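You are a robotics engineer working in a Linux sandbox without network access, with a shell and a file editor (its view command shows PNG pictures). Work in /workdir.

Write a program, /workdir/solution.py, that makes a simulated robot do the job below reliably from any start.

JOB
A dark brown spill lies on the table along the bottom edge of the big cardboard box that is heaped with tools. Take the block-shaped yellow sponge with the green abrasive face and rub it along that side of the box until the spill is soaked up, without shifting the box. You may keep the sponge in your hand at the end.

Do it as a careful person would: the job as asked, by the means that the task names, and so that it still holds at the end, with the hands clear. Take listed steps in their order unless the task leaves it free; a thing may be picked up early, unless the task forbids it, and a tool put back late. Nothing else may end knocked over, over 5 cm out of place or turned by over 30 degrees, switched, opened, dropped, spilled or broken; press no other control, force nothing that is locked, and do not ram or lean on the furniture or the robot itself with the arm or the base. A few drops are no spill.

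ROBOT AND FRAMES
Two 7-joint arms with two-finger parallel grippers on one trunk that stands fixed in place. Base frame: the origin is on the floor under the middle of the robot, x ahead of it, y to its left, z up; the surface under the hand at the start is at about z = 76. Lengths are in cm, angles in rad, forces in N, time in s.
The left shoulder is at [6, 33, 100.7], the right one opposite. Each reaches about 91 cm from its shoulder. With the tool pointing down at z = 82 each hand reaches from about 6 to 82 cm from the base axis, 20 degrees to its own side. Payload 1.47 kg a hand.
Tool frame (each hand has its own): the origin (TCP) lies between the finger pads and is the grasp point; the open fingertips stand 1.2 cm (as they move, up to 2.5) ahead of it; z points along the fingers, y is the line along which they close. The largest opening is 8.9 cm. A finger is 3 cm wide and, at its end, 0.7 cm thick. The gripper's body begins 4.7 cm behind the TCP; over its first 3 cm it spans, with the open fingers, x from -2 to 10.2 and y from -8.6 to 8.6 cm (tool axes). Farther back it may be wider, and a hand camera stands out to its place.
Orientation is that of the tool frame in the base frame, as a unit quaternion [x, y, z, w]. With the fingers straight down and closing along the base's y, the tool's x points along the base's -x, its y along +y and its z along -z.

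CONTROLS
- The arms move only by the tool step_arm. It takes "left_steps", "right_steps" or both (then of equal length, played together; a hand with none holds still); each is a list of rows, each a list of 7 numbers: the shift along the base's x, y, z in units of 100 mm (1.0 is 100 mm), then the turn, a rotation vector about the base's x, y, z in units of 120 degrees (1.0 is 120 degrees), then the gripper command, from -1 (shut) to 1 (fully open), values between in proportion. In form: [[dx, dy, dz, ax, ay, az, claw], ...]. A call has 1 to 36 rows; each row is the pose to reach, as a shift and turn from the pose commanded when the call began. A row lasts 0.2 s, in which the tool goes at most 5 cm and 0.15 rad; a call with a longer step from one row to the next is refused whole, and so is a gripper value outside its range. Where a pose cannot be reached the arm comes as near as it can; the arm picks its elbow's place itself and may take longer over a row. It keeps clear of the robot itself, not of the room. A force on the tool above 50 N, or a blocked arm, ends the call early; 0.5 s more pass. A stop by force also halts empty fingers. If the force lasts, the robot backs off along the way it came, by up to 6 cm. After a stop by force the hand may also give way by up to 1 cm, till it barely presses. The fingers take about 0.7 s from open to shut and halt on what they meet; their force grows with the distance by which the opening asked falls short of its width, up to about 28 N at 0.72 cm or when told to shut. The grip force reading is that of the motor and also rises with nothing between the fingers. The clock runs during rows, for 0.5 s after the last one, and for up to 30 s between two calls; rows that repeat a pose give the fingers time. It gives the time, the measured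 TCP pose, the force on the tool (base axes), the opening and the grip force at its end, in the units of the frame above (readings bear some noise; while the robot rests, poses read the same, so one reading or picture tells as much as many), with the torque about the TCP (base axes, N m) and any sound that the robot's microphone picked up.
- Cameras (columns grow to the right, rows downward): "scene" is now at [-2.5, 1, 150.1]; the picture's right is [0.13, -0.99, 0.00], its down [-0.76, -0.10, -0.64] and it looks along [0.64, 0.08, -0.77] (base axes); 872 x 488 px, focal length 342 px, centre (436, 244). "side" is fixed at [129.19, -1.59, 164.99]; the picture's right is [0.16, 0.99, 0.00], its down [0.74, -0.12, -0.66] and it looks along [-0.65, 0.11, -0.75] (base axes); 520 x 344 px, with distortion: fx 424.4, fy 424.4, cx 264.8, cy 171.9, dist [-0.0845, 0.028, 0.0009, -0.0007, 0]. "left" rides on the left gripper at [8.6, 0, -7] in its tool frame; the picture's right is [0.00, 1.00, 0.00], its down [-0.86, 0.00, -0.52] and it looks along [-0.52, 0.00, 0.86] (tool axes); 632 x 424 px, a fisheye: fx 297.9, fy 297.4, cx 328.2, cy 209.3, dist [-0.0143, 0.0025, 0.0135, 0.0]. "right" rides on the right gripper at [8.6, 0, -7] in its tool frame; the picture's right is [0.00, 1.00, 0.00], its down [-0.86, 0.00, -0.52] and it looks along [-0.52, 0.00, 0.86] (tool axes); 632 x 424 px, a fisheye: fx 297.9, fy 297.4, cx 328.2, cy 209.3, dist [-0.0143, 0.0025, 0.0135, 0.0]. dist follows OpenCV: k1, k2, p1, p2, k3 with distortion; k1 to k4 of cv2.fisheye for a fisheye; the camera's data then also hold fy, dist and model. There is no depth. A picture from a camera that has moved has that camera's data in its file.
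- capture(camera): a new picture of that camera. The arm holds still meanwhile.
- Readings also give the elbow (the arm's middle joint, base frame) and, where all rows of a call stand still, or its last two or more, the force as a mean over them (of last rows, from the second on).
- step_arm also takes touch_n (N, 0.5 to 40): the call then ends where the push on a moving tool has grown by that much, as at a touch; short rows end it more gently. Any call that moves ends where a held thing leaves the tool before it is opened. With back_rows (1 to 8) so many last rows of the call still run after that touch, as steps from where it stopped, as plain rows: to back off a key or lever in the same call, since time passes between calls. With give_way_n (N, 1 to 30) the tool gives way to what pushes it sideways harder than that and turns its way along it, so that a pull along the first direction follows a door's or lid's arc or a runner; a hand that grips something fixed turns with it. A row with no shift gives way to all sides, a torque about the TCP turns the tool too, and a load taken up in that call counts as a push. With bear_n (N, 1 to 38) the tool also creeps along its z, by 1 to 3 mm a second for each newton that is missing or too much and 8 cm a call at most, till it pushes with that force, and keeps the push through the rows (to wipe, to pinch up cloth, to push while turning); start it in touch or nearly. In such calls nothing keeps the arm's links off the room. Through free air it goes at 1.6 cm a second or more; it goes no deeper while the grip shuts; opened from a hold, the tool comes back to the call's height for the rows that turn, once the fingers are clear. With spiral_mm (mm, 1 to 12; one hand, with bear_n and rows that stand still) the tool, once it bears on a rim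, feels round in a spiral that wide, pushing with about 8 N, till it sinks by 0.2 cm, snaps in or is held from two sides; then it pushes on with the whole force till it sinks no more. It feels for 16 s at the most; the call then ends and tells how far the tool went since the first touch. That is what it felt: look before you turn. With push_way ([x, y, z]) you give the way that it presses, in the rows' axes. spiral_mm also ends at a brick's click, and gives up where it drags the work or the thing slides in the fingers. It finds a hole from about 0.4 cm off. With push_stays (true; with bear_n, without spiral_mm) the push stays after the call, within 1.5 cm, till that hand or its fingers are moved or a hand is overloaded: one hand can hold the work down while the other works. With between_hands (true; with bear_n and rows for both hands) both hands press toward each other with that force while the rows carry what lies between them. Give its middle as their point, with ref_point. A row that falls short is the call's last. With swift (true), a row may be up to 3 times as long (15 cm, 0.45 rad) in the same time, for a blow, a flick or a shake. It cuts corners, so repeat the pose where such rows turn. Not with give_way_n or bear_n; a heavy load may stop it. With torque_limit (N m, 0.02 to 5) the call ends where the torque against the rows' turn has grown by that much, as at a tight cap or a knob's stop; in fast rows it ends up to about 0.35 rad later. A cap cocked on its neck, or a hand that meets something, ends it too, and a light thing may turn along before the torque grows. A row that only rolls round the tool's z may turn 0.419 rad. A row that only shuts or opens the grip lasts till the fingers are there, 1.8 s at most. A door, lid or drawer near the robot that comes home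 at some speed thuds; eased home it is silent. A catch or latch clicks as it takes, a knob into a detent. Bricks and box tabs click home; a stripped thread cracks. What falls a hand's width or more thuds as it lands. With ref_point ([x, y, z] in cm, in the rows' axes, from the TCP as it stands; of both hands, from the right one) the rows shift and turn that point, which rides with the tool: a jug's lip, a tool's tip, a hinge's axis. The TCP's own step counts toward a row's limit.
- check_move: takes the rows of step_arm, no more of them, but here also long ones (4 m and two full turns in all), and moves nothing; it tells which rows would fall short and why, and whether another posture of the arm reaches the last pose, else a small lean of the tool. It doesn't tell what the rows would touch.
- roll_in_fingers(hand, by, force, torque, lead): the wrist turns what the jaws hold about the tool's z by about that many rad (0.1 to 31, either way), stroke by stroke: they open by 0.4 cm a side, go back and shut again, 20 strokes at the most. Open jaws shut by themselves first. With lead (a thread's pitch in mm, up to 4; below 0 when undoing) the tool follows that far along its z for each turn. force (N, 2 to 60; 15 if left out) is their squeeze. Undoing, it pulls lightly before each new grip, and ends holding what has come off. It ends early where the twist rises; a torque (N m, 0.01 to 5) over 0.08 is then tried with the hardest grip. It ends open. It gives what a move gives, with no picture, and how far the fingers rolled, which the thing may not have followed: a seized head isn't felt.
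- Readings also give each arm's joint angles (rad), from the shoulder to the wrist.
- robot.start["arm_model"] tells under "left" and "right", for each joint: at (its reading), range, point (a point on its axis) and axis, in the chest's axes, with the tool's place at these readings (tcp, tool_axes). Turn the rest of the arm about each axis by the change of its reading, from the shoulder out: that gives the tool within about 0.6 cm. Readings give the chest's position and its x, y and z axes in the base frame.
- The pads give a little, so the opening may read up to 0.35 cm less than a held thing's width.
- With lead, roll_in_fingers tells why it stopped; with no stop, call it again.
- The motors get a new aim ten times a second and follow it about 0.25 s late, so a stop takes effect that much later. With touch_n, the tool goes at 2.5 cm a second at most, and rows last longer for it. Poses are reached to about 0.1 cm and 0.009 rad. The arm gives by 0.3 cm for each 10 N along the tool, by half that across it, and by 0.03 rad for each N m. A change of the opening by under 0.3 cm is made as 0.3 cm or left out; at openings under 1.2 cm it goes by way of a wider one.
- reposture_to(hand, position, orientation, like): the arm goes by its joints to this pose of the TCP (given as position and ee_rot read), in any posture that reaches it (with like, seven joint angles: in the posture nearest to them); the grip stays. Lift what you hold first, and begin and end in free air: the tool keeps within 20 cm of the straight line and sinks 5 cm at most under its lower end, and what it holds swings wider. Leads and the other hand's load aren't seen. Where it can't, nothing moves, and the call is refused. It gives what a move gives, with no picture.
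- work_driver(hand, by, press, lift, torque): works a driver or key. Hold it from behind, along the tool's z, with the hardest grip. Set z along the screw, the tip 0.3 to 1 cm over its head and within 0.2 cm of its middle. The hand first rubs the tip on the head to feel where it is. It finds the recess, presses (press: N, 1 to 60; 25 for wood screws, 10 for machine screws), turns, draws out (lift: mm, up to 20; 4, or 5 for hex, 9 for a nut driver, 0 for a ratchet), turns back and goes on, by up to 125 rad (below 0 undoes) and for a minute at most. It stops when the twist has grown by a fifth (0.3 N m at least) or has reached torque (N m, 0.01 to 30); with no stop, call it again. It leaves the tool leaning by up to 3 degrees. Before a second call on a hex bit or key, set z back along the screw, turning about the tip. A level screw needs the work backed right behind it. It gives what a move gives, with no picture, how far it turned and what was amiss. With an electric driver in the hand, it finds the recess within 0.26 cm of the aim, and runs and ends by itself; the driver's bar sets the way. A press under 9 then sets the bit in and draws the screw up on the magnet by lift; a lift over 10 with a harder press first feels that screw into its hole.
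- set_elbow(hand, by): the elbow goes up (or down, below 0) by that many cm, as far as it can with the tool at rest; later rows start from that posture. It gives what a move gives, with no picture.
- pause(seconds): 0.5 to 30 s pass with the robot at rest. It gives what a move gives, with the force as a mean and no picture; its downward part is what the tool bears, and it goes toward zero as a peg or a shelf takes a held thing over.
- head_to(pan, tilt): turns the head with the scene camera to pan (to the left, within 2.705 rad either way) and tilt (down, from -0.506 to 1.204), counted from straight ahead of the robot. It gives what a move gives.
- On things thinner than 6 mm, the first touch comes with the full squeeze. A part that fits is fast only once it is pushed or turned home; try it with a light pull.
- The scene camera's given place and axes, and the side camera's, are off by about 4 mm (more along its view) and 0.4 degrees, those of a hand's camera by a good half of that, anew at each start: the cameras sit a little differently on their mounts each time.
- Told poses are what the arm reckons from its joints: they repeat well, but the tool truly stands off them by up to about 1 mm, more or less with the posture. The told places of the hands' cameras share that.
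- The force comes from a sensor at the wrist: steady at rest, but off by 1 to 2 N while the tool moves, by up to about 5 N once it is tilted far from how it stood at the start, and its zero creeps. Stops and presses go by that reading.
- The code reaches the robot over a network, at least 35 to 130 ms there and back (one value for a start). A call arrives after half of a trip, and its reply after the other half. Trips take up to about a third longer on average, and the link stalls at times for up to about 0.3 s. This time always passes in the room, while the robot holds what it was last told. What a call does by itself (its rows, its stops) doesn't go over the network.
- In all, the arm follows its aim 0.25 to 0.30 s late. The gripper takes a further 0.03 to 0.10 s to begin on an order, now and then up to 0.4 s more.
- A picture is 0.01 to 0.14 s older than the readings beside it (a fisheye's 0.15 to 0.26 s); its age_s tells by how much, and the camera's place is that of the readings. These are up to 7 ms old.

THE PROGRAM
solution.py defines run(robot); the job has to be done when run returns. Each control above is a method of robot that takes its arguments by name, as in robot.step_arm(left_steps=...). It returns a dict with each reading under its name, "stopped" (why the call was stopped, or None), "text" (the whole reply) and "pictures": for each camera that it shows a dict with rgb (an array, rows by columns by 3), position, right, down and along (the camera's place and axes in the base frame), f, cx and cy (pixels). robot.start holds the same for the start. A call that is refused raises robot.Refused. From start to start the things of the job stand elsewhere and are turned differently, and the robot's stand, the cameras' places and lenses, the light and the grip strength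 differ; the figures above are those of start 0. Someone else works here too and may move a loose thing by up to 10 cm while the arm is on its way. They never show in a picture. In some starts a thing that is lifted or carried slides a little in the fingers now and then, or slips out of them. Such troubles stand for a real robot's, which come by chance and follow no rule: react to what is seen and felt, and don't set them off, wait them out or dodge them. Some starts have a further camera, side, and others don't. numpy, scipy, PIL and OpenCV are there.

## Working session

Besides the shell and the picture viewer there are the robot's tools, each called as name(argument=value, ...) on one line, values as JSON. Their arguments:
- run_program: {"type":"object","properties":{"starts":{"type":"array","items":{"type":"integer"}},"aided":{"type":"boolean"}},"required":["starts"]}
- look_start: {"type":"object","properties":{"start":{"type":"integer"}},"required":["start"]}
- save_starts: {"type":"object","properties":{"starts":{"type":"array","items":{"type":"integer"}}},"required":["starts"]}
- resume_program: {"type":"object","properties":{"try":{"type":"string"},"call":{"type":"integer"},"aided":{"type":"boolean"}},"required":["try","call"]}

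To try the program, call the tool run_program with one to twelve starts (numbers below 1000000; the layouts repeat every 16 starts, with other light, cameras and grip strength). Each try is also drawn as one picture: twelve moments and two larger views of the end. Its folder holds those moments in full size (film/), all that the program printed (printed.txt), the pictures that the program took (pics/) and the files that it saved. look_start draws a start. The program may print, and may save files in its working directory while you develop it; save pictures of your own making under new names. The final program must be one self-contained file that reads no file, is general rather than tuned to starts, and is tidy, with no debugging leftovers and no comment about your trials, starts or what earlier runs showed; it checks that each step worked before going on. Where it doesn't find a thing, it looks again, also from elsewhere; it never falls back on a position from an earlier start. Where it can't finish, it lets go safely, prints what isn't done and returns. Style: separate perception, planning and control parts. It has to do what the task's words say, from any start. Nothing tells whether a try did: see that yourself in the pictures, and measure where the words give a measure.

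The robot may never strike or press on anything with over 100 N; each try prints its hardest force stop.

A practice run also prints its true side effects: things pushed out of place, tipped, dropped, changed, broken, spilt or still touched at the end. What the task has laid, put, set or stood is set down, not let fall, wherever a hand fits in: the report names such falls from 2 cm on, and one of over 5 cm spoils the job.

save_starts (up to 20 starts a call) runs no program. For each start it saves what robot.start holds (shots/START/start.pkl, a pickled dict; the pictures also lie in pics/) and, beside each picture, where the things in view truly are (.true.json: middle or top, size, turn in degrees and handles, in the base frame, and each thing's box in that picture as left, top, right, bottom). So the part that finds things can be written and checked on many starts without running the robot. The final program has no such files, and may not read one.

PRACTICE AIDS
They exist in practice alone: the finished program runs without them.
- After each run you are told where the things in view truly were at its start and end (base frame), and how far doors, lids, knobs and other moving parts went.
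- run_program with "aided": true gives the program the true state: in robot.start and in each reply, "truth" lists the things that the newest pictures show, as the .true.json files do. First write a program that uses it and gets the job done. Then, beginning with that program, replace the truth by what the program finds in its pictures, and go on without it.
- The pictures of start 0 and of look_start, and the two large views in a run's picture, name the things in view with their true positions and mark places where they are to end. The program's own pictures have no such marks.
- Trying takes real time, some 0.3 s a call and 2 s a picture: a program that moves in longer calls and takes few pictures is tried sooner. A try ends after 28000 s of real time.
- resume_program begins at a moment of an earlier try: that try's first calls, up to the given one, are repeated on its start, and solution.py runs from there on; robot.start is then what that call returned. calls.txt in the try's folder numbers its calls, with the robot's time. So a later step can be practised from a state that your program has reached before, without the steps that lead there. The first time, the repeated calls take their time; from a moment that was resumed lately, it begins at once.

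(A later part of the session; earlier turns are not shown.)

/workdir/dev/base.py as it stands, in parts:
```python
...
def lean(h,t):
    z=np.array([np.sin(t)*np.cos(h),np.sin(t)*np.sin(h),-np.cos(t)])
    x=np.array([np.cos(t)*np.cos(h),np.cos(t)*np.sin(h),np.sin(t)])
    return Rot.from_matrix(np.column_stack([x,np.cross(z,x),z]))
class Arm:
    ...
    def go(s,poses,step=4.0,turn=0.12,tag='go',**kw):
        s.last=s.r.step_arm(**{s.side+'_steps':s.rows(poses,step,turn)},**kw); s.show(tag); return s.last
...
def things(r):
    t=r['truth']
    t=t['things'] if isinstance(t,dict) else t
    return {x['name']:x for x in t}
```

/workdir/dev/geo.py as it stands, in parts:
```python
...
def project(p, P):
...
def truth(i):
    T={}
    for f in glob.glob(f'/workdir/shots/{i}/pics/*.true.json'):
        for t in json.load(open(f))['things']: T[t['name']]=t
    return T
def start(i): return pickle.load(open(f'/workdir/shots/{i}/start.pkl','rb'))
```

```bash
cd /workdir; ls runs/002_start0 runs/002_start0/pics | head -60; grep -E '^(park|above|pre|down|grip|lift|carry|over|touch|\{)' runs/002_start0/printed.txt | cut -c1-260; cat runs/002_start0/calls.txt | cut -c1-120 | head -40
```

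```text
runs/002_start0:
calls.txt
film
film.png
pics
printed.txt
solution.py

runs/002_start0/pics:
000_left.json
000_left.png
000_right.json
000_right.png
000_scene.json
000_scene.png
000_side.json
000_side.png
004_right.json
004_right.png
005_scene.json
005_scene.png
007_right.json
007_right.png
009_right.json
009_right.png
010_side.json
010_side.png
018_right.json
018_right.png
020_right.json
020_right.png
022_right.json
022_right.png
025_right.json
025_right.png
026_scene.json
026_scene.png
027_side.json
027_side.png
029_right.json
029_right.png
032_right.json
032_right.png
034_right.json
034_right.png
035_scene.json
035_scene.png
park t 2.6 p [25.97, 30.0, 111.97] F [0.0, 0.2, 0.2] T [-0.03, 0.01, 0.01] open 8.89 0.0 j [0.646, -0.949, -0.232, 2.288, -0.192, 1.784, -2.674] el [-9.91, 46.5, 121.9] stop None []
above t 8.2 p [66.78, -25.98, 95.98] F [-0.8, -0.3, -0.2] T [0.05, -0.13, 0.02] open 8.89 0.0 j [1.035, 0.323, -0.988, 2.025, 0.862, 0.492, -0.864] el [15.9, -24.88, 127.6] stop None []
pre t 9.6 p [69.0, -25.23, 86.62] F [-0.5, -0.3, -0.1] T [0.04, -0.08, 0.02] open 8.89 0.1 j [0.817, 0.555, -0.738, 1.943, 1.22, 0.417, -1.131] el [21.42, -21.81, 123.5] stop None []
down t 13.1 p [69.08, -25.2, 79.59] F [-0.7, -0.3, 0.3] T [0.03, -0.07, 0.02] open 8.89 0.0 j [0.71, 0.693, -0.604, 1.892, 1.485, 0.367, -1.356] el [24.71, -20.91, 120.48] stop None []
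grip 6.5 t 14.8 p [69.07, -25.2, 79.58] F [-0.8, -0.2, 0.3] T [0.02, -0.08, 0.01] open 6.48 0.1 j [0.71, 0.693, -0.604, 1.892, 1.485, 0.367, -1.354] el [24.71, -20.91, 120.48] stop None []
grip 6.0 t 16.4 p [69.06, -25.2, 79.63] F [-0.5, -0.5, 1.7] T [0.05, -0.06, 0.03] open 5.87 2.9 j [0.712, 0.693, -0.604, 1.894, 1.484, 0.367, -1.354] el [24.59, -20.9, 120.5] stop None []
grip 5.5 t 18.0 p [69.04, -25.21, 79.68] F [-0.8, -0.4, 2.2] T [0.04, -0.07, 0.02] open 5.54 4.4 j [0.712, 0.691, -0.606, 1.894, 1.484, 0.367, -1.354] el [24.59, -20.9, 120.5] stop None []
grip 5.0 t 19.6 p [69.02, -25.16, 79.72] F [-1.2, -0.9, 3.1] T [0.05, -0.11, 0.03] open 5.04 5.2 j [0.714, 0.689, -0.604, 1.895, 1.485, 0.363, -1.356] el [24.59, -20.92, 120.6] stop None []
grip 4.5 t 21.2 p [69.02, -25.2, 79.77] F [-1.0, -0.5, 3.7] T [0.02, -0.04, 0.01] open 4.68 5.6 j [0.709, 0.686, -0.6, 1.897, 1.497, 0.363, -1.367] el [24.61, -21.0, 120.61] stop None []
lift t 22.5 p [69.0, -25.17, 82.36] F [-0.7, -0.2, -0.2] T [0.01, -0.11, 0.0] open 4.64 4.9 j [0.745, 0.634, -0.648, 1.918, 1.37, 0.386, -1.253] el [23.42, -21.31, 121.78] stop None []
{'name': 'sponge', 'centre': [69.7, -24.9, 79.9], 'corners': [[74.8, -26.5, 78.6], [72.8, -20.6, 78.6], [64.6, -23.3, 78.7], [66.6, -29.3, 78.6]], 'top_z': 81.6}
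carry t 25.6 p [55.03, 6.28, 83.02] F [0.0, -1.0, -0.2] T [0.13, -0.03, 0.05] open 4.64 4.8 j [1.075, 0.532, -0.428, 1.943, 1.243, 0.386, -1.398] el [16.92, -17.3, 123.49] stop None []
{'name': 'sponge', 'centre': [55.4, 7.0, 80.5], 'corners': [[60.3, 9.2, 79.2], [54.8, 12.3, 79.2], [50.5, 4.7, 79.3], [55.9, 1.6, 79.3]], 'top_z': 82.3}
over t 27.2 p [57.88, 11.79, 82.06] F [0.0, -0.8, 0.2] T [0.07, 0.0, 0.04] open 4.64 5.2 j [1.089, 0.712, -0.445, 1.709, 1.197, 0.436, -1.251] el [18.5, -13.9, 119.8] stop None []
touch t 29.5 p [57.92, 11.68, 80.05] F [0.0, -0.8, 1.6] T [0.05, -0.04, 0.02] open 4.68 5.6 j [1.056, 0.745, -0.403, 1.696, 1.239, 0.412, -1.309] el [19.3, -13.59, 119.01] stop stopped in row 8 (right hand): the force on the tool changed by as much as was aske
{'name': 'sponge', 'centre': [58.3, 12.3, 77.7], 'corners': [[63.2, 14.6, 76.4], [57.7, 17.7, 76.4], [53.4, 10.1, 76.4], [58.8, 7.0, 76.5]], 'top_z': 79.4}
{'name': 'sponge', 'centre': [58.8, 12.2, 77.6], 'corners': [[63.7, 14.5, 76.5], [58.4, 17.6, 76.3], [54.0, 9.9, 78.8], [59.3, 6.9, 76.4]], 'top_z': 79.3}
1 2.6 s step_arm
2 8.2 s step_arm
3 8.2 s capture
4 8.3 s capture
5 9.6 s step_arm
6 9.7 s capture
7 13.1 s step_arm
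8 13.2 s capture
9 13.2 s capture
10 14.8 s step_arm
11 16.4 s step_arm
12 18.0 s step_arm
13 19.6 s step_arm
14 21.2 s step_arm
15 21.3 s capture
16 22.5 s step_arm
17 22.6 s capture
18 25.6 s step_arm
19 25.6 s capture
20 27.2 s step_arm
21 27.2 s capture
22 27.3 s capture
23 27.4 s capture
24 29.5 s step_arm
25 29.6 s capture
26 33.4 s step_arm
27 33.5 s capture
28 36.0 s step_arm
29 36.1 s capture
30 36.2 s capture
```

View /workdir/runs/002_start0/film.png

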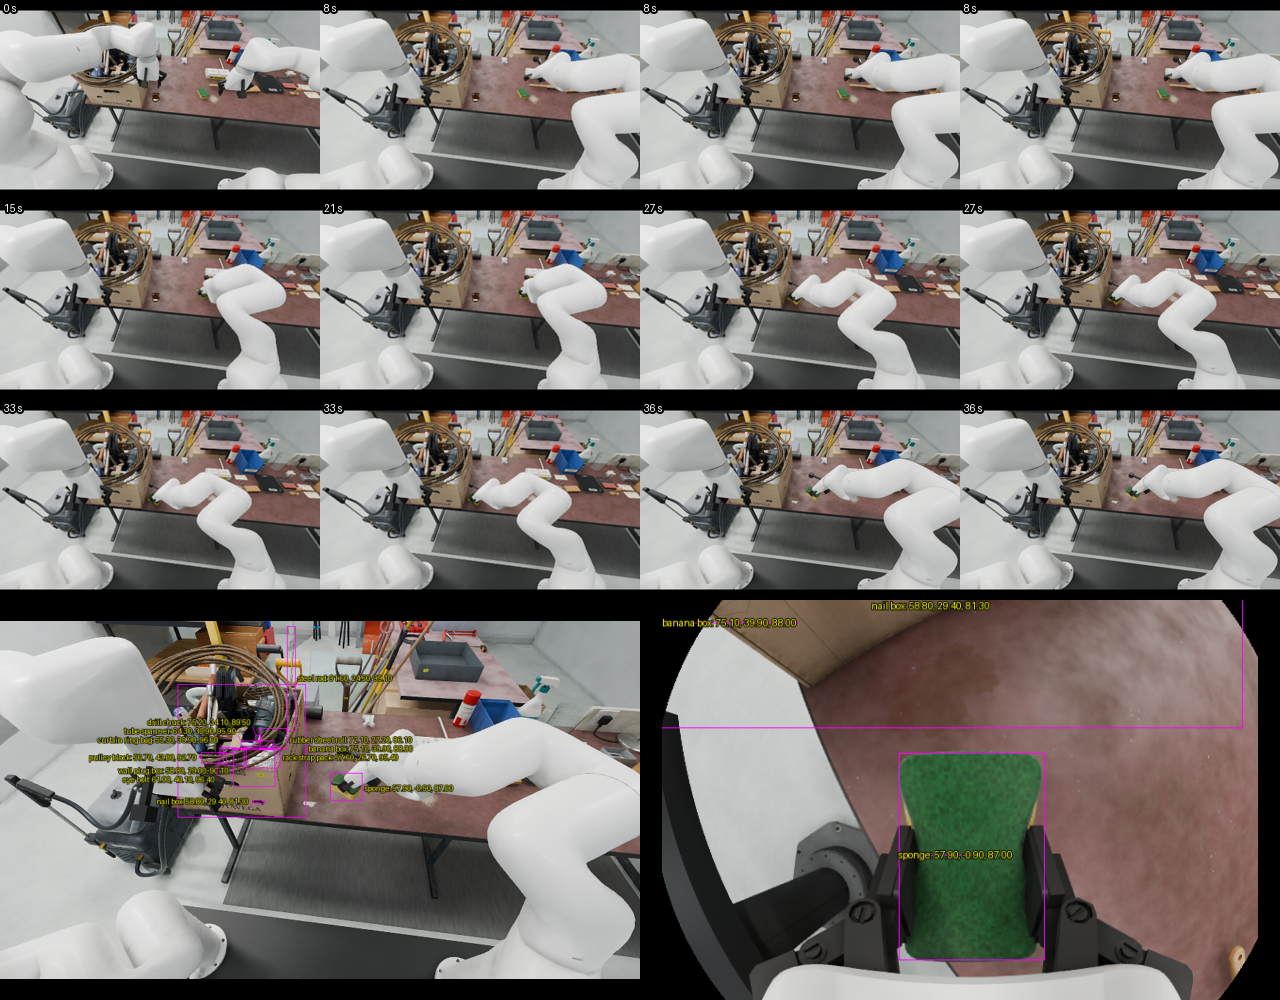

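```bash
cd /workdir; cat > dev/tile.py <<'E'
import sys,cv2,numpy as np,os
out=sys.argv[1]; n=int(sys.argv[2]); sc=float(sys.argv[3]); fs=sys.argv[4:]
ims=[]
for f in fs:
    im=cv2.imread(f); im=cv2.resize(im,None,fx=sc,fy=sc,interpolation=cv2.INTER_AREA if sc<1 else cv2.INTER_CUBIC)
    p=f.split('/'); cv2.putText(im,(p[-3][-9:]+' ' if len(p)>2 else '')+p[-1][:-4],(3,14),0,0.45,(0,255,255),1); ims.append(im)
H=max(i.shape[0] for i in ims); W=max(i.shape[1] for i in ims)
M=np.zeros(((len(ims)+n-1)//n*H,n*W,3),np.uint8)
for k,im in enumerate(ims): M[k//n*H:k//n*H+im.shape[0],k%n*W:k%n*W+im.shape[1]]=im
cv2.imwrite(out,M)
E
P=runs/002_start0/pics; python3 dev/tile.py dev/t.png 3 0.85 $P/004_right.png $P/007_right.png $P/009_right.png $P/018_right.png $P/022_right.png $P/025_right.png $P/032_right.png $P/034_right.png $P/027_side.png; python3 -c "
import cv2,numpy as np
a=cv2.imread('$P/005_scene.png')[130:300,330:520];b=cv2.imread('$P/035_scene.png')[130:300,330:520];c=cv2.imread('$P/026_scene.png')[130:300,330:520]
cv2.imwrite('dev/t2.png',cv2.resize(np.hstack([a,c,b]),None,fx=2.5,fy=2.5,interpolation=cv2.INTER_CUBIC))"
```

```text
(no output)
```

View /workdir/dev/t.png

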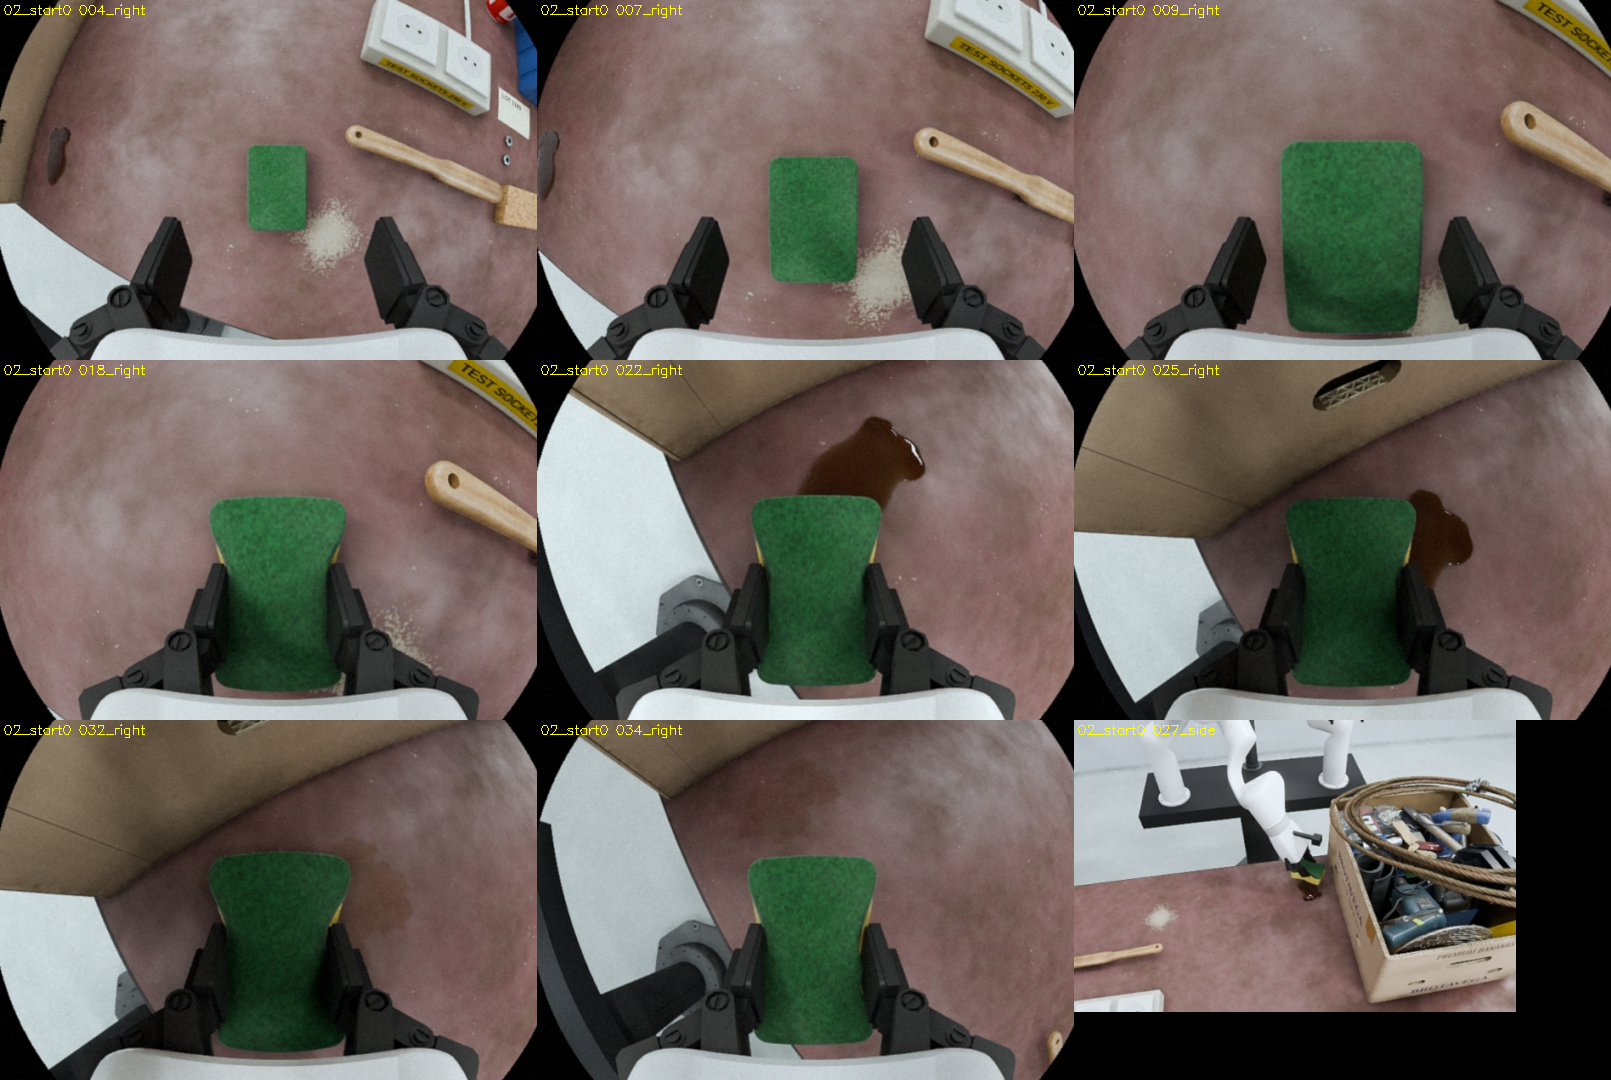

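View /workdir/dev/t2.png

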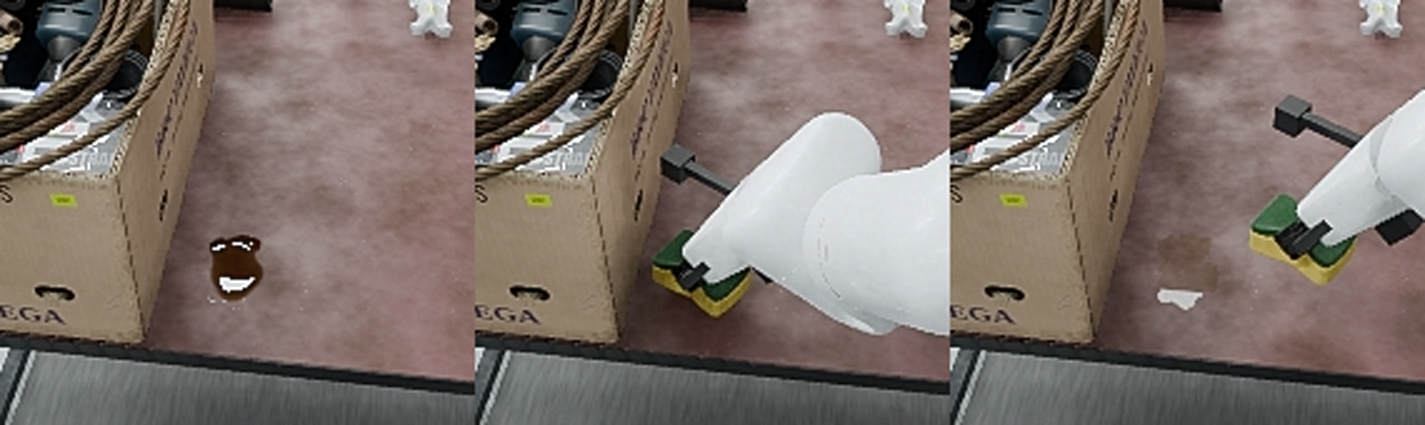

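```bash
cd /workdir; cat dev/base.py > solution.py; cat >> solution.py <<'E'
def run(robot):
    A=Arm(robot,'right'); A.claw=2*4.5/8.9-1
    t=np.radians(33)
    sc=np.array([75.1-25.2+12,39.9-19.6-8,0])
    Rw=lean(np.radians(60),t)
    for k in range(5):
        A.go([(sc+[-6,-0.6,81.5],Rw)],step=2,tag='over')
        A.go([(sc+[-6,-0.6,78.8],Rw)],step=0.4,touch_n=3,tag='touch')
        p=A.p
        A.go([(p+[12,0,0],Rw),(p,Rw)],step=1,bear_n=6,push_way=[0,0,-1],tag='rub')
        A.go([(A.p+[0,0,3],Rw),(sc+[-4,-11,85],Rw)],step=2,tag='off'); r=robot.capture(camera='right'); robot.capture(camera='scene')
        print(things(r).get('sponge'))
    robot.pause(seconds=30); robot.capture(camera='right'); robot.capture(camera='scene')
E
```

```text
(no output)
```

resume_program(try="runs/002_start0", call=28, aided=true)

```text
start 0: the program ran to its end; ended at 125 s after 33 calls; force stops 0; side effects: none; picture: runs/003_start0/film.png
truly, at the start (base frame, cm): sponge middle [69.6, -25.0, 77.6]; banana box middle [75.1, 39.9, 88.0], turned -90.0 degrees; rack strap pack middle [57.6, 26.7, 95.4], turned -90.0 degrees; wall plug box middle [58.8, 29.0, 90.1], turned -89.0 degrees; curtain ring bag middle [55.3, 35.9, 96.6], turned -91.0 degrees; tube spanner middle [64.3, 30.9, 95.9], turned -88.0 degrees; tube patch box middle [61.5, 34.4, 94.9], turned -92.0 degrees; nail box middle [58.8, 29.4, 81.3], turned -89.0 degrees; eye bolt middle [61.0, 40.1, 96.4], turned -82.0 degrees; pulley block middle [56.7, 43.8, 92.7], turned -90.0 degrees; drill plug middle [68.6, 34.8, 91.4], turned -100.0 degrees; rubber sheet roll middle [72.1, 27.2, 86.1], turned -86.0 degrees; torn carton middle [65.2, 39.8, 94.3], turned -87.0 degrees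; tack box middle [69.8, 34.5, 83.1], turned -89.0 degrees; hex key wallet middle [68.6, 43.6, 95.5], turned -98.0 degrees; drill chuck middle [75.2, 34.1, 89.5], turned to 0.0 degrees (shut 0.0, open 360.0)
truly, at the end (base frame, cm): sponge middle [57.8, 2.1, 82.0]; banana box middle [75.1, 39.9, 88.0], turned -90.0 degrees; rack strap pack middle [57.6, 26.7, 95.4], turned -90.0 degrees; nail box middle [58.8, 29.4, 81.3], turned -89.0 degrees; wall plug box middle [58.8, 29.0, 90.1], turned -89.0 degrees; rubber sheet roll middle [72.1, 27.2, 86.1], turned -86.0 degrees; tube spanner middle [64.3, 30.9, 95.9], turned -88.0 degrees; curtain ring bag middle [55.3, 35.9, 96.6], turned -91.0 degrees; tube patch box middle [61.5, 34.4, 94.9], turned -92.0 degrees; tack box middle [69.8, 34.5, 83.1], turned -89.0 degrees; drill plug middle [68.6, 34.8, 91.4], turned -100.0 degrees; drill chuck middle [75.2, 34.1, 89.5], turned to 0.0 degrees (shut 0.0, open 360.0); pulley block middle [56.7, 43.8, 92.7], turned -90.0 degrees; eye bolt middle [61.0, 40.1, 96.4], turned -82.0 degrees; staple box middle [62.1, 41.6, 83.0], turned -90.0 degrees; torn carton middle [65.2, 39.8, 94.3], turned -87.0 degrees
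truly, parts that move: drill chuck turns from 0 (shut) to 360 (open) degrees: 0 at the start, 0 to 0 on the way, 0 at the end; sander start button slides from 0 (shut) to 3 (open) mm: -0 at the start, -0 to -0 on the way, -0 at the end
 0.681, -0.122, 1.778, 1.058, 0.236, -1.236] el [21.09, -16.31, 120.18] stop None []
off t 70.8 p [57.46, 1.43, 84.5] F [0.1, -0.8, 0.1] T [0.07, 0.01, 0.04] open 4.64 4.6 j [0.73, 0.44, -0.161, 1.986, 1.016, 0.363, -1.347] el [19.3, -22.2, 125.0] stop None []
{'name': 'sponge', 'centre': [57.8, 2.1, 82.0], 'corners': [[62.7, 4.3, 80.6], [57.2, 7.4, 80.7], [52.9, -0.1, 80.8], [58.3, -3.2, 80.8]], 'top_z': 83.8}
over t 72.8 p [55.97, 11.64, 81.47] F [0.1, -1.1, -0.1] T [0.12, -0.01, 0.06] open 4.64 4.8 j [0.892, 0.634, -0.159, 1.798, 0.991, 0.278, -1.164] el [20.19, -16.81, 121.19] stop None []
touch t 74.7 p [55.95, 11.69, 79.99] F [-0.3, -0.8, 2.0] T [0.08, -0.01, 0.03] open 4.68 5.5 j [0.86, 0.663, -0.117, 1.789, 1.026, 0.246, -1.211] el [20.89, -16.58, 120.6] stop stopped in row 7 (right hand): the force on the tool changed by as much as was asked; the commanded pose now lies on the row's line, as far along as the tool got []
rub t 80.1 p [56.26, 11.64, 79.5] F [3.1, -0.8, 5.6] T [0.08, -0.07, 0.04] open 4.72 7.2 j [0.794, 0.674, -0.035, 1.789, 1.007, 0.194, -1.223] el [21.81, -17.19, 120.31] stop None []
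off t 82.3 p [57.51, 1.35, 84.47] F [-0.1, -0.6, -0.1] T [0.07, -0.01, 0.02] open 4.64 4.9 j [0.646, 0.435, -0.072, 1.99, 0.977, 0.346, -1.333] el [19.9, -22.99, 125.09] stop None []
{'name': 'sponge', 'centre': [57.9, 2.0, 82.0], 'corners': [[62.7, 4.3, 80.6], [57.2, 7.4, 80.8], [53.0, -0.2, 80.8], [58.4, -3.3, 80.7]], 'top_z': 83.8}
over t 84.4 p [55.88, 11.75, 81.49] F [0.0, -0.7, 0.3] T [0.05, 0.02, 0.05] open 4.64 5.6 j [0.843, 0.627, -0.098, 1.808, 0.93, 0.248, -1.124] el [20.6, -17.4, 121.4] stop None []
touch t 86.2 p [55.92, 11.68, 80.06] F [0.0, -0.5, 1.4] T [0.08, -0.02, 0.03] open 4.68 5.4 j [0.81, 0.656, -0.054, 1.801, 0.963, 0.213, -1.171] el [21.4, -17.2, 120.7] stop stopped in row 6 (right hand): the force on the tool changed by as much as was asked; the commanded pose now lies on the row's line, as far along as the tool got []
rub t 91.5 p [56.37, 11.57, 79.48] F [3.2, -0.9, 5.7] T [0.06, -0.05, 0.04] open 4.72 6.4 j [0.745, 0.674, 0.017, 1.796, 0.934, 0.176, -1.175] el [22.39, -17.78, 120.31] stop None []
off t 93.7 p [57.44, 1.38, 84.46] F [0.2, -0.4, -0.1] T [0.04, 0.03, 0.04] open 4.64 5.0 j [0.585, 0.433, -0.005, 1.997, 0.925, 0.328, -1.299] el [20.19, -23.6, 125.1] stop None []
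{'name': 'sponge', 'centre': [57.8, 2.1, 82.0], 'corners': [[62.6, 4.3, 80.6], [57.2, 7.4, 80.8], [52.9, -0.1, 80.9], [58.3, -3.2, 80.7]], 'top_z': 83.8}
```

```bash
cd /workdir; ls runs/003_start0/pics/*.png | tr '\n' ' '; python3 -c "
import cv2,numpy as np,glob
S=sorted(glob.glob('runs/003_start0/pics/*scene.png'))[-6:];R=sorted(glob.glob('runs/003_start0/pics/*right.png'))[-6:]
a=np.hstack([cv2.resize(cv2.imread(f)[205:275,390:460],(270,270),interpolation=cv2.INTER_CUBIC) for f in S])
b=np.hstack([cv2.imread(f)[0:200,190:460] for f in R])
cv2.imwrite('dev/t2.png',np.vstack([a,b]))"
```

```text
runs/003_start0/pics/041_right.png runs/003_start0/pics/042_scene.png runs/003_start0/pics/048_right.png runs/003_start0/pics/049_scene.png runs/003_start0/pics/055_right.png runs/003_start0/pics/056_scene.png runs/003_start0/pics/062_right.png runs/003_start0/pics/063_scene.png runs/003_start0/pics/069_right.png runs/003_start0/pics/070_scene.png runs/003_start0/pics/073_right.png runs/003_start0/pics/074_scene.png 
```

View /workdir/dev/t2.png

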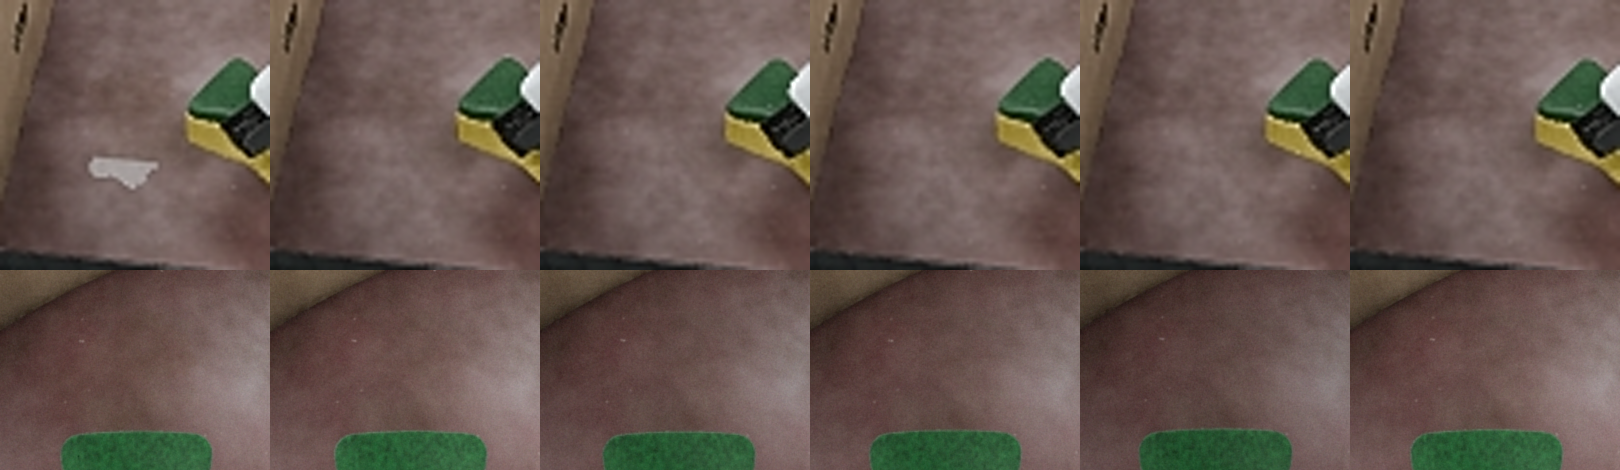

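save_starts(starts=[16,17,18,19,20,21,22,23,24,25,26,27,28,29,30,31,32,33,34,35])

```text
shots/16: start.pkl, pics/000_scene.true.json, pics/000_right.true.json, pics/000_left.true.json, pics/000_side.true.json
shots/17: start.pkl, pics/000_scene.true.json, pics/000_right.true.json, pics/000_left.true.json, pics/000_side.true.json
shots/18: start.pkl, pics/000_scene.true.json, pics/000_right.true.json, pics/000_left.true.json, pics/000_side.true.json
shots/19: start.pkl, pics/000_scene.true.json, pics/000_right.true.json, pics/000_left.true.json, pics/000_side.true.json
shots/20: start.pkl, pics/000_scene.true.json, pics/000_right.true.json, pics/000_left.true.json, pics/000_side.true.json
shots/21: start.pkl, pics/000_scene.true.json, pics/000_right.true.json, pics/000_left.true.json, pics/000_side.true.json
shots/22: start.pkl, pics/000_scene.true.json, pics/000_right.true.json, pics/000_left.true.json, pics/000_side.true.json
shots/23: start.pkl, pics/000_scene.true.json, pics/000_right.true.json, pics/000_left.true.json, pics/000_side.true.json
shots/24: start.pkl, pics/000_scene.true.json, pics/000_right.true.json, pics/000_left.true.json, pics/000_side.true.json
shots/25: start.pkl, pics/000_scene.true.json, pics/000_right.true.json, pics/000_left.true.json, pics/000_side.true.json
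shots/26: start.pkl, pics/000_scene.true.json, pics/000_right.true.json, pics/000_left.true.json, pics/000_side.true.json
shots/27: start.pkl, pics/000_scene.true.json, pics/000_right.true.json, pics/000_left.true.json, pics/000_side.true.json
shots/28: start.pkl, pics/000_scene.true.json, pics/000_right.true.json, pics/000_left.true.json, pics/000_side.true.json
shots/29: start.pkl, pics/000_scene.true.json, pics/000_right.true.json, pics/000_left.true.json, pics/000_side.true.json
shots/30: start.pkl, pics/000_scene.true.json, pics/000_right.true.json, pics/000_left.true.json, pics/000_side.true.json
shots/31: start.pkl, pics/000_scene.true.json, pics/000_right.true.json, pics/000_left.true.json, pics/000_side.true.json
shots/32: start.pkl, pics/000_scene.true.json, pics/000_right.true.json, pics/000_left.true.json, pics/000_side.true.json
shots/33: start.pkl, pics/000_scene.true.json, pics/000_right.true.json, pics/000_left.true.json, pics/000_side.true.json
shots/34: start.pkl, pics/000_scene.true.json, pics/000_right.true.json, pics/000_left.true.json, pics/000_side.true.json
shots/35: start.pkl, pics/000_scene.true.json, pics/000_right.true.json, pics/000_left.true.json, pics/000_side.true.json
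```

save_starts(starts=[36,37,38,39,40,41,42,43,44,45,46,47,48,49,50,51,52,53,54,55])

```text
shots/36: start.pkl, pics/000_scene.true.json, pics/000_right.true.json, pics/000_left.true.json, pics/000_side.true.json
shots/37: start.pkl, pics/000_scene.true.json, pics/000_right.true.json, pics/000_left.true.json, pics/000_side.true.json
shots/38: start.pkl, pics/000_scene.true.json, pics/000_right.true.json, pics/000_left.true.json, pics/000_side.true.json
shots/39: start.pkl, pics/000_scene.true.json, pics/000_right.true.json, pics/000_left.true.json, pics/000_side.true.json
shots/40: start.pkl, pics/000_scene.true.json, pics/000_right.true.json, pics/000_left.true.json, pics/000_side.true.json
shots/41: start.pkl, pics/000_scene.true.json, pics/000_right.true.json, pics/000_left.true.json, pics/000_side.true.json
shots/42: start.pkl, pics/000_scene.true.json, pics/000_right.true.json, pics/000_left.true.json, pics/000_side.true.json
shots/43: start.pkl, pics/000_scene.true.json, pics/000_right.true.json, pics/000_left.true.json, pics/000_side.true.json
shots/44: start.pkl, pics/000_scene.true.json, pics/000_right.true.json, pics/000_left.true.json, pics/000_side.true.json
shots/45: start.pkl, pics/000_scene.true.json, pics/000_right.true.json, pics/000_left.true.json, pics/000_side.true.json
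shots/46: start.pkl, pics/000_scene.true.json, pics/000_right.true.json, pics/000_left.true.json, pics/000_side.true.json
shots/47: start.pkl, pics/000_scene.true.json, pics/000_right.true.json, pics/000_left.true.json, pics/000_side.true.json
shots/48: start.pkl, pics/000_scene.true.json, pics/000_right.true.json, pics/000_left.true.json, pics/000_side.true.json
shots/49: start.pkl, pics/000_scene.true.json, pics/000_right.true.json, pics/000_left.true.json, pics/000_side.true.json
shots/50: start.pkl, pics/000_scene.true.json, pics/000_right.true.json, pics/000_left.true.json, pics/000_side.true.json
shots/51: start.pkl, pics/000_scene.true.json, pics/000_right.true.json, pics/000_left.true.json, pics/000_side.true.json
shots/52: start.pkl, pics/000_scene.true.json, pics/000_right.true.json, pics/000_left.true.json, pics/000_side.true.json
shots/53: start.pkl, pics/000_scene.true.json, pics/000_right.true.json, pics/000_left.true.json, pics/000_side.true.json
shots/54: start.pkl, pics/000_scene.true.json, pics/000_right.true.json, pics/000_left.true.json, pics/000_side.true.json
shots/55: start.pkl, pics/000_scene.true.json, pics/000_right.true.json, pics/000_left.true.json, pics/000_side.true.json
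```

```bash
cd /workdir; cat > dev/col.py <<'E'
import sys,os; sys.path.insert(0,'dev')
from geo import *
import matplotlib
E
python3 -c "import matplotlib; print(matplotlib.__version__)"; cat > dev/col.py <<'E'
import sys,os; sys.path.insert(0,'dev')
from geo import *
def ab(c):
    c=np.log(c.astype(float)+4); return np.stack([c[...,0]-c[...,1],c[...,1]-c[...,2],c.mean(-1)],-1)
def samp(p,P):
    uv=project(p,np.array(P,float)); u=np.round(uv).astype(int); H,W=p['rgb'].shape[:2]
    im=cv2.GaussianBlur(p['rgb'],(0,0),0.8)
    return ab(im[np.clip(u[...,1],0,H-1),np.clip(u[...,0],0,W-1)])
D={}
ids=sorted(int(x) for x in os.listdir('shots'))
for i in ids:
    s=start(i);T=truth(i);b=T['banana box']['centre'];x0=b[0]-25.2; y0=b[1]-19.6; sc=T['sponge']['centre']
    if i>=16 and i<20: print(i,sc,b,s['left_position'],s['right_position'],list(s['pictures']),s['pictures']['scene']['position'],s['pictures']['scene']['f'],s['pictures']['right']['f'],s['pictures']['right']['position'],s['pictures']['right']['rgb'].shape)
    for c in ['scene','left','right']:
        p=s['pictures'][c]
        if c!='right':
            D.setdefault((c,'spill'),[]).append(np.median(samp(p,[[x0+a,y0-8+d,76] for a in (9,12,13,14) for d in (-1.5,0,1.5)]),0))
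            D.setdefault((c,'table'),[]).append(np.median(samp(p,[[x0+a,y0-d,76] for a in range(3,20,2) for d in (14,16,18,20)]),0))
            D.setdefault((c,'tablewall'),[]).append(np.median(samp(p,[[x0+a,y0-2,76] for a in range(2,14,2)]),0))
            if p['position'][1]<y0-6: D.setdefault((c,'wall'),[]).append(np.median(samp(p,[[x0+a,y0,z] for a in range(2,14,2) for z in (78,80)]),0))
        if c!='left':
            D.setdefault((c,'green'),[]).append(np.median(samp(p,[[sc[0]+a,sc[1]+d,79.2] for a in (-1,0,1) for d in (-1,0,1)]),0))
        if c=='right':
            D.setdefault((c,'body'),[]).append(ab(p['rgb'][-12:-2,280:380].reshape(-1,3).mean(0)))
np.set_printoptions(precision=2,suppress=True)
for k,v in D.items():
    v=np.array(v); print(k,len(v),'min',v.min(0),'p10',np.percentile(v,10,0),'med',np.median(v,0),'max',v.max(0))
print(sum('side' in start(i)['pictures'] for i in ids),len(ids))
print({start(i)['pictures']['right']['rgb'].shape+start(i)['pictures']['scene']['rgb'].shape for i in ids})
for c in ('scene','right'): print([ (min(x),max(x)) for x in zip(*[(start(i)['pictures'][c]['f'],start(i)['pictures'][c]['cx'],*start(i)['pictures'][c]['position']) for i in ids])])
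E
python3 dev/col.py
```

```text
16 [69.6, -25.0, 77.6] [75.1, 39.9, 88.0] [43.27, 16.4, 107.55] [51.9, -32.32, 99.46] ['scene', 'right', 'left', 'side'] [ -2.47   2.65 150.75] 336.4 297.9 [ 43.32 -32.47 106.39] (424, 632, 3)
17 [83.0, -23.2, 77.6] [75.1, 34.9, 88.0] [43.55, 15.64, 100.37] [39.8, -23.65, 107.85] ['scene', 'right', 'left', 'side'] [ -2.17   1.19 150.65] 363.3 297.9 [ 31.36 -23.61 114.8 ] (424, 632, 3)
18 [58.7, -32.0, 77.6] [70.1, 39.9, 88.0] [44.58, 12.44, 105.53] [49.31, -29.22, 96.95] ['scene', 'right', 'left', 'side'] [ -2.21   0.43 150.13] 306.7 297.9 [ 40.57 -29.26 103.89] (424, 632, 3)
19 [59.8, -15.1, 77.6] [70.1, 44.9, 88.0] [41.3, 20.76, 103.04] [43.23, -16.58, 106.79] ['scene', 'right', 'left', 'side'] [ -3.47   4.01 150.2 ] 380.2 297.9 [ 34.81 -16.65 113.72] (424, 632, 3)
('scene', 'spill') 56 min [-0.03 -0.07  2.75] p10 [0.38 0.29 3.07] med [0.54 0.59 3.32] max [0.75 1.06 4.  ]
('scene', 'table') 56 min [ 0.09 -0.07  4.45] p10 [ 0.11 -0.03  4.63] med [0.15 0.01 4.78] max [0.24 0.1  5.04]
('scene', 'tablewall') 56 min [ 0.1  -0.09  3.84] p10 [ 0.2  -0.01  3.99] med [0.25 0.04 4.14] max [0.36 0.15 4.56]
('scene', 'wall') 56 min [-0.06 -0.08  3.92] p10 [0.12 0.09 4.17] med [0.19 0.18 4.4 ] max [0.26 0.3  4.7 ]
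('scene', 'green') 56 min [-0.69  0.25  4.12] p10 [-0.61  0.3   4.24] med [-0.54  0.37  4.39] max [-0.43  0.53  4.69]
('left', 'spill') 56 min [0.04 0.02 2.82] p10 [0.48 0.49 3.01] med [0.65 0.81 3.22] max [0.84 1.31 5.06]
('left', 'table') 56 min [ 0.15 -0.04  4.48] p10 [ 0.2  -0.02  4.57] med [0.24 0.02 4.68] max [0.35 0.14 4.93]
('left', 'tablewall') 56 min [ 0.05 -0.02  4.07] p10 [ 0.19 -0.01  4.16] med [0.26 0.05 4.26] max [0.37 0.18 4.97]
('left', 'wall') 19 min [0.14 0.14 4.26] p10 [0.16 0.16 4.39] med [0.19 0.2  4.5 ] max [0.25 0.27 4.77]
('right', 'green') 56 min [-0.7   0.05  3.09] p10 [-0.65  0.18  4.25] med [-0.48  0.36  4.55] max [0.05 0.57 4.99]
('right', 'body') 56 min [-0.08 -0.06  4.44] p10 [-0.06 -0.04  4.88] med [-0.02 -0.01  5.1 ] max [0.1  0.15 5.36]
56 56
{(424, 632, 3, 488, 872, 3)}
[(291.0, 404.8), (436.0, 436.0), (np.float64(-4.52), np.float64(-1.46)), (np.float64(-2.1), np.float64(4.62)), (np.float64(148.91), np.float64(152.4))]
[(297.9, 297.9), (328.2, 328.2), (np.float64(23.63), np.float64(53.31)), (np.float64(-63.28), np.float64(-11.37)), (np.float64(103.79), np.float64(114.8))]Traceback (most recent call last):
  File "<string>", line 1, in <module>
    import matplotlib; print(matplotlib.__version__)
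    ^^^^^^^^^^^^^^^^^
ModuleNotFoundError: No module named 'matplotlib'
```

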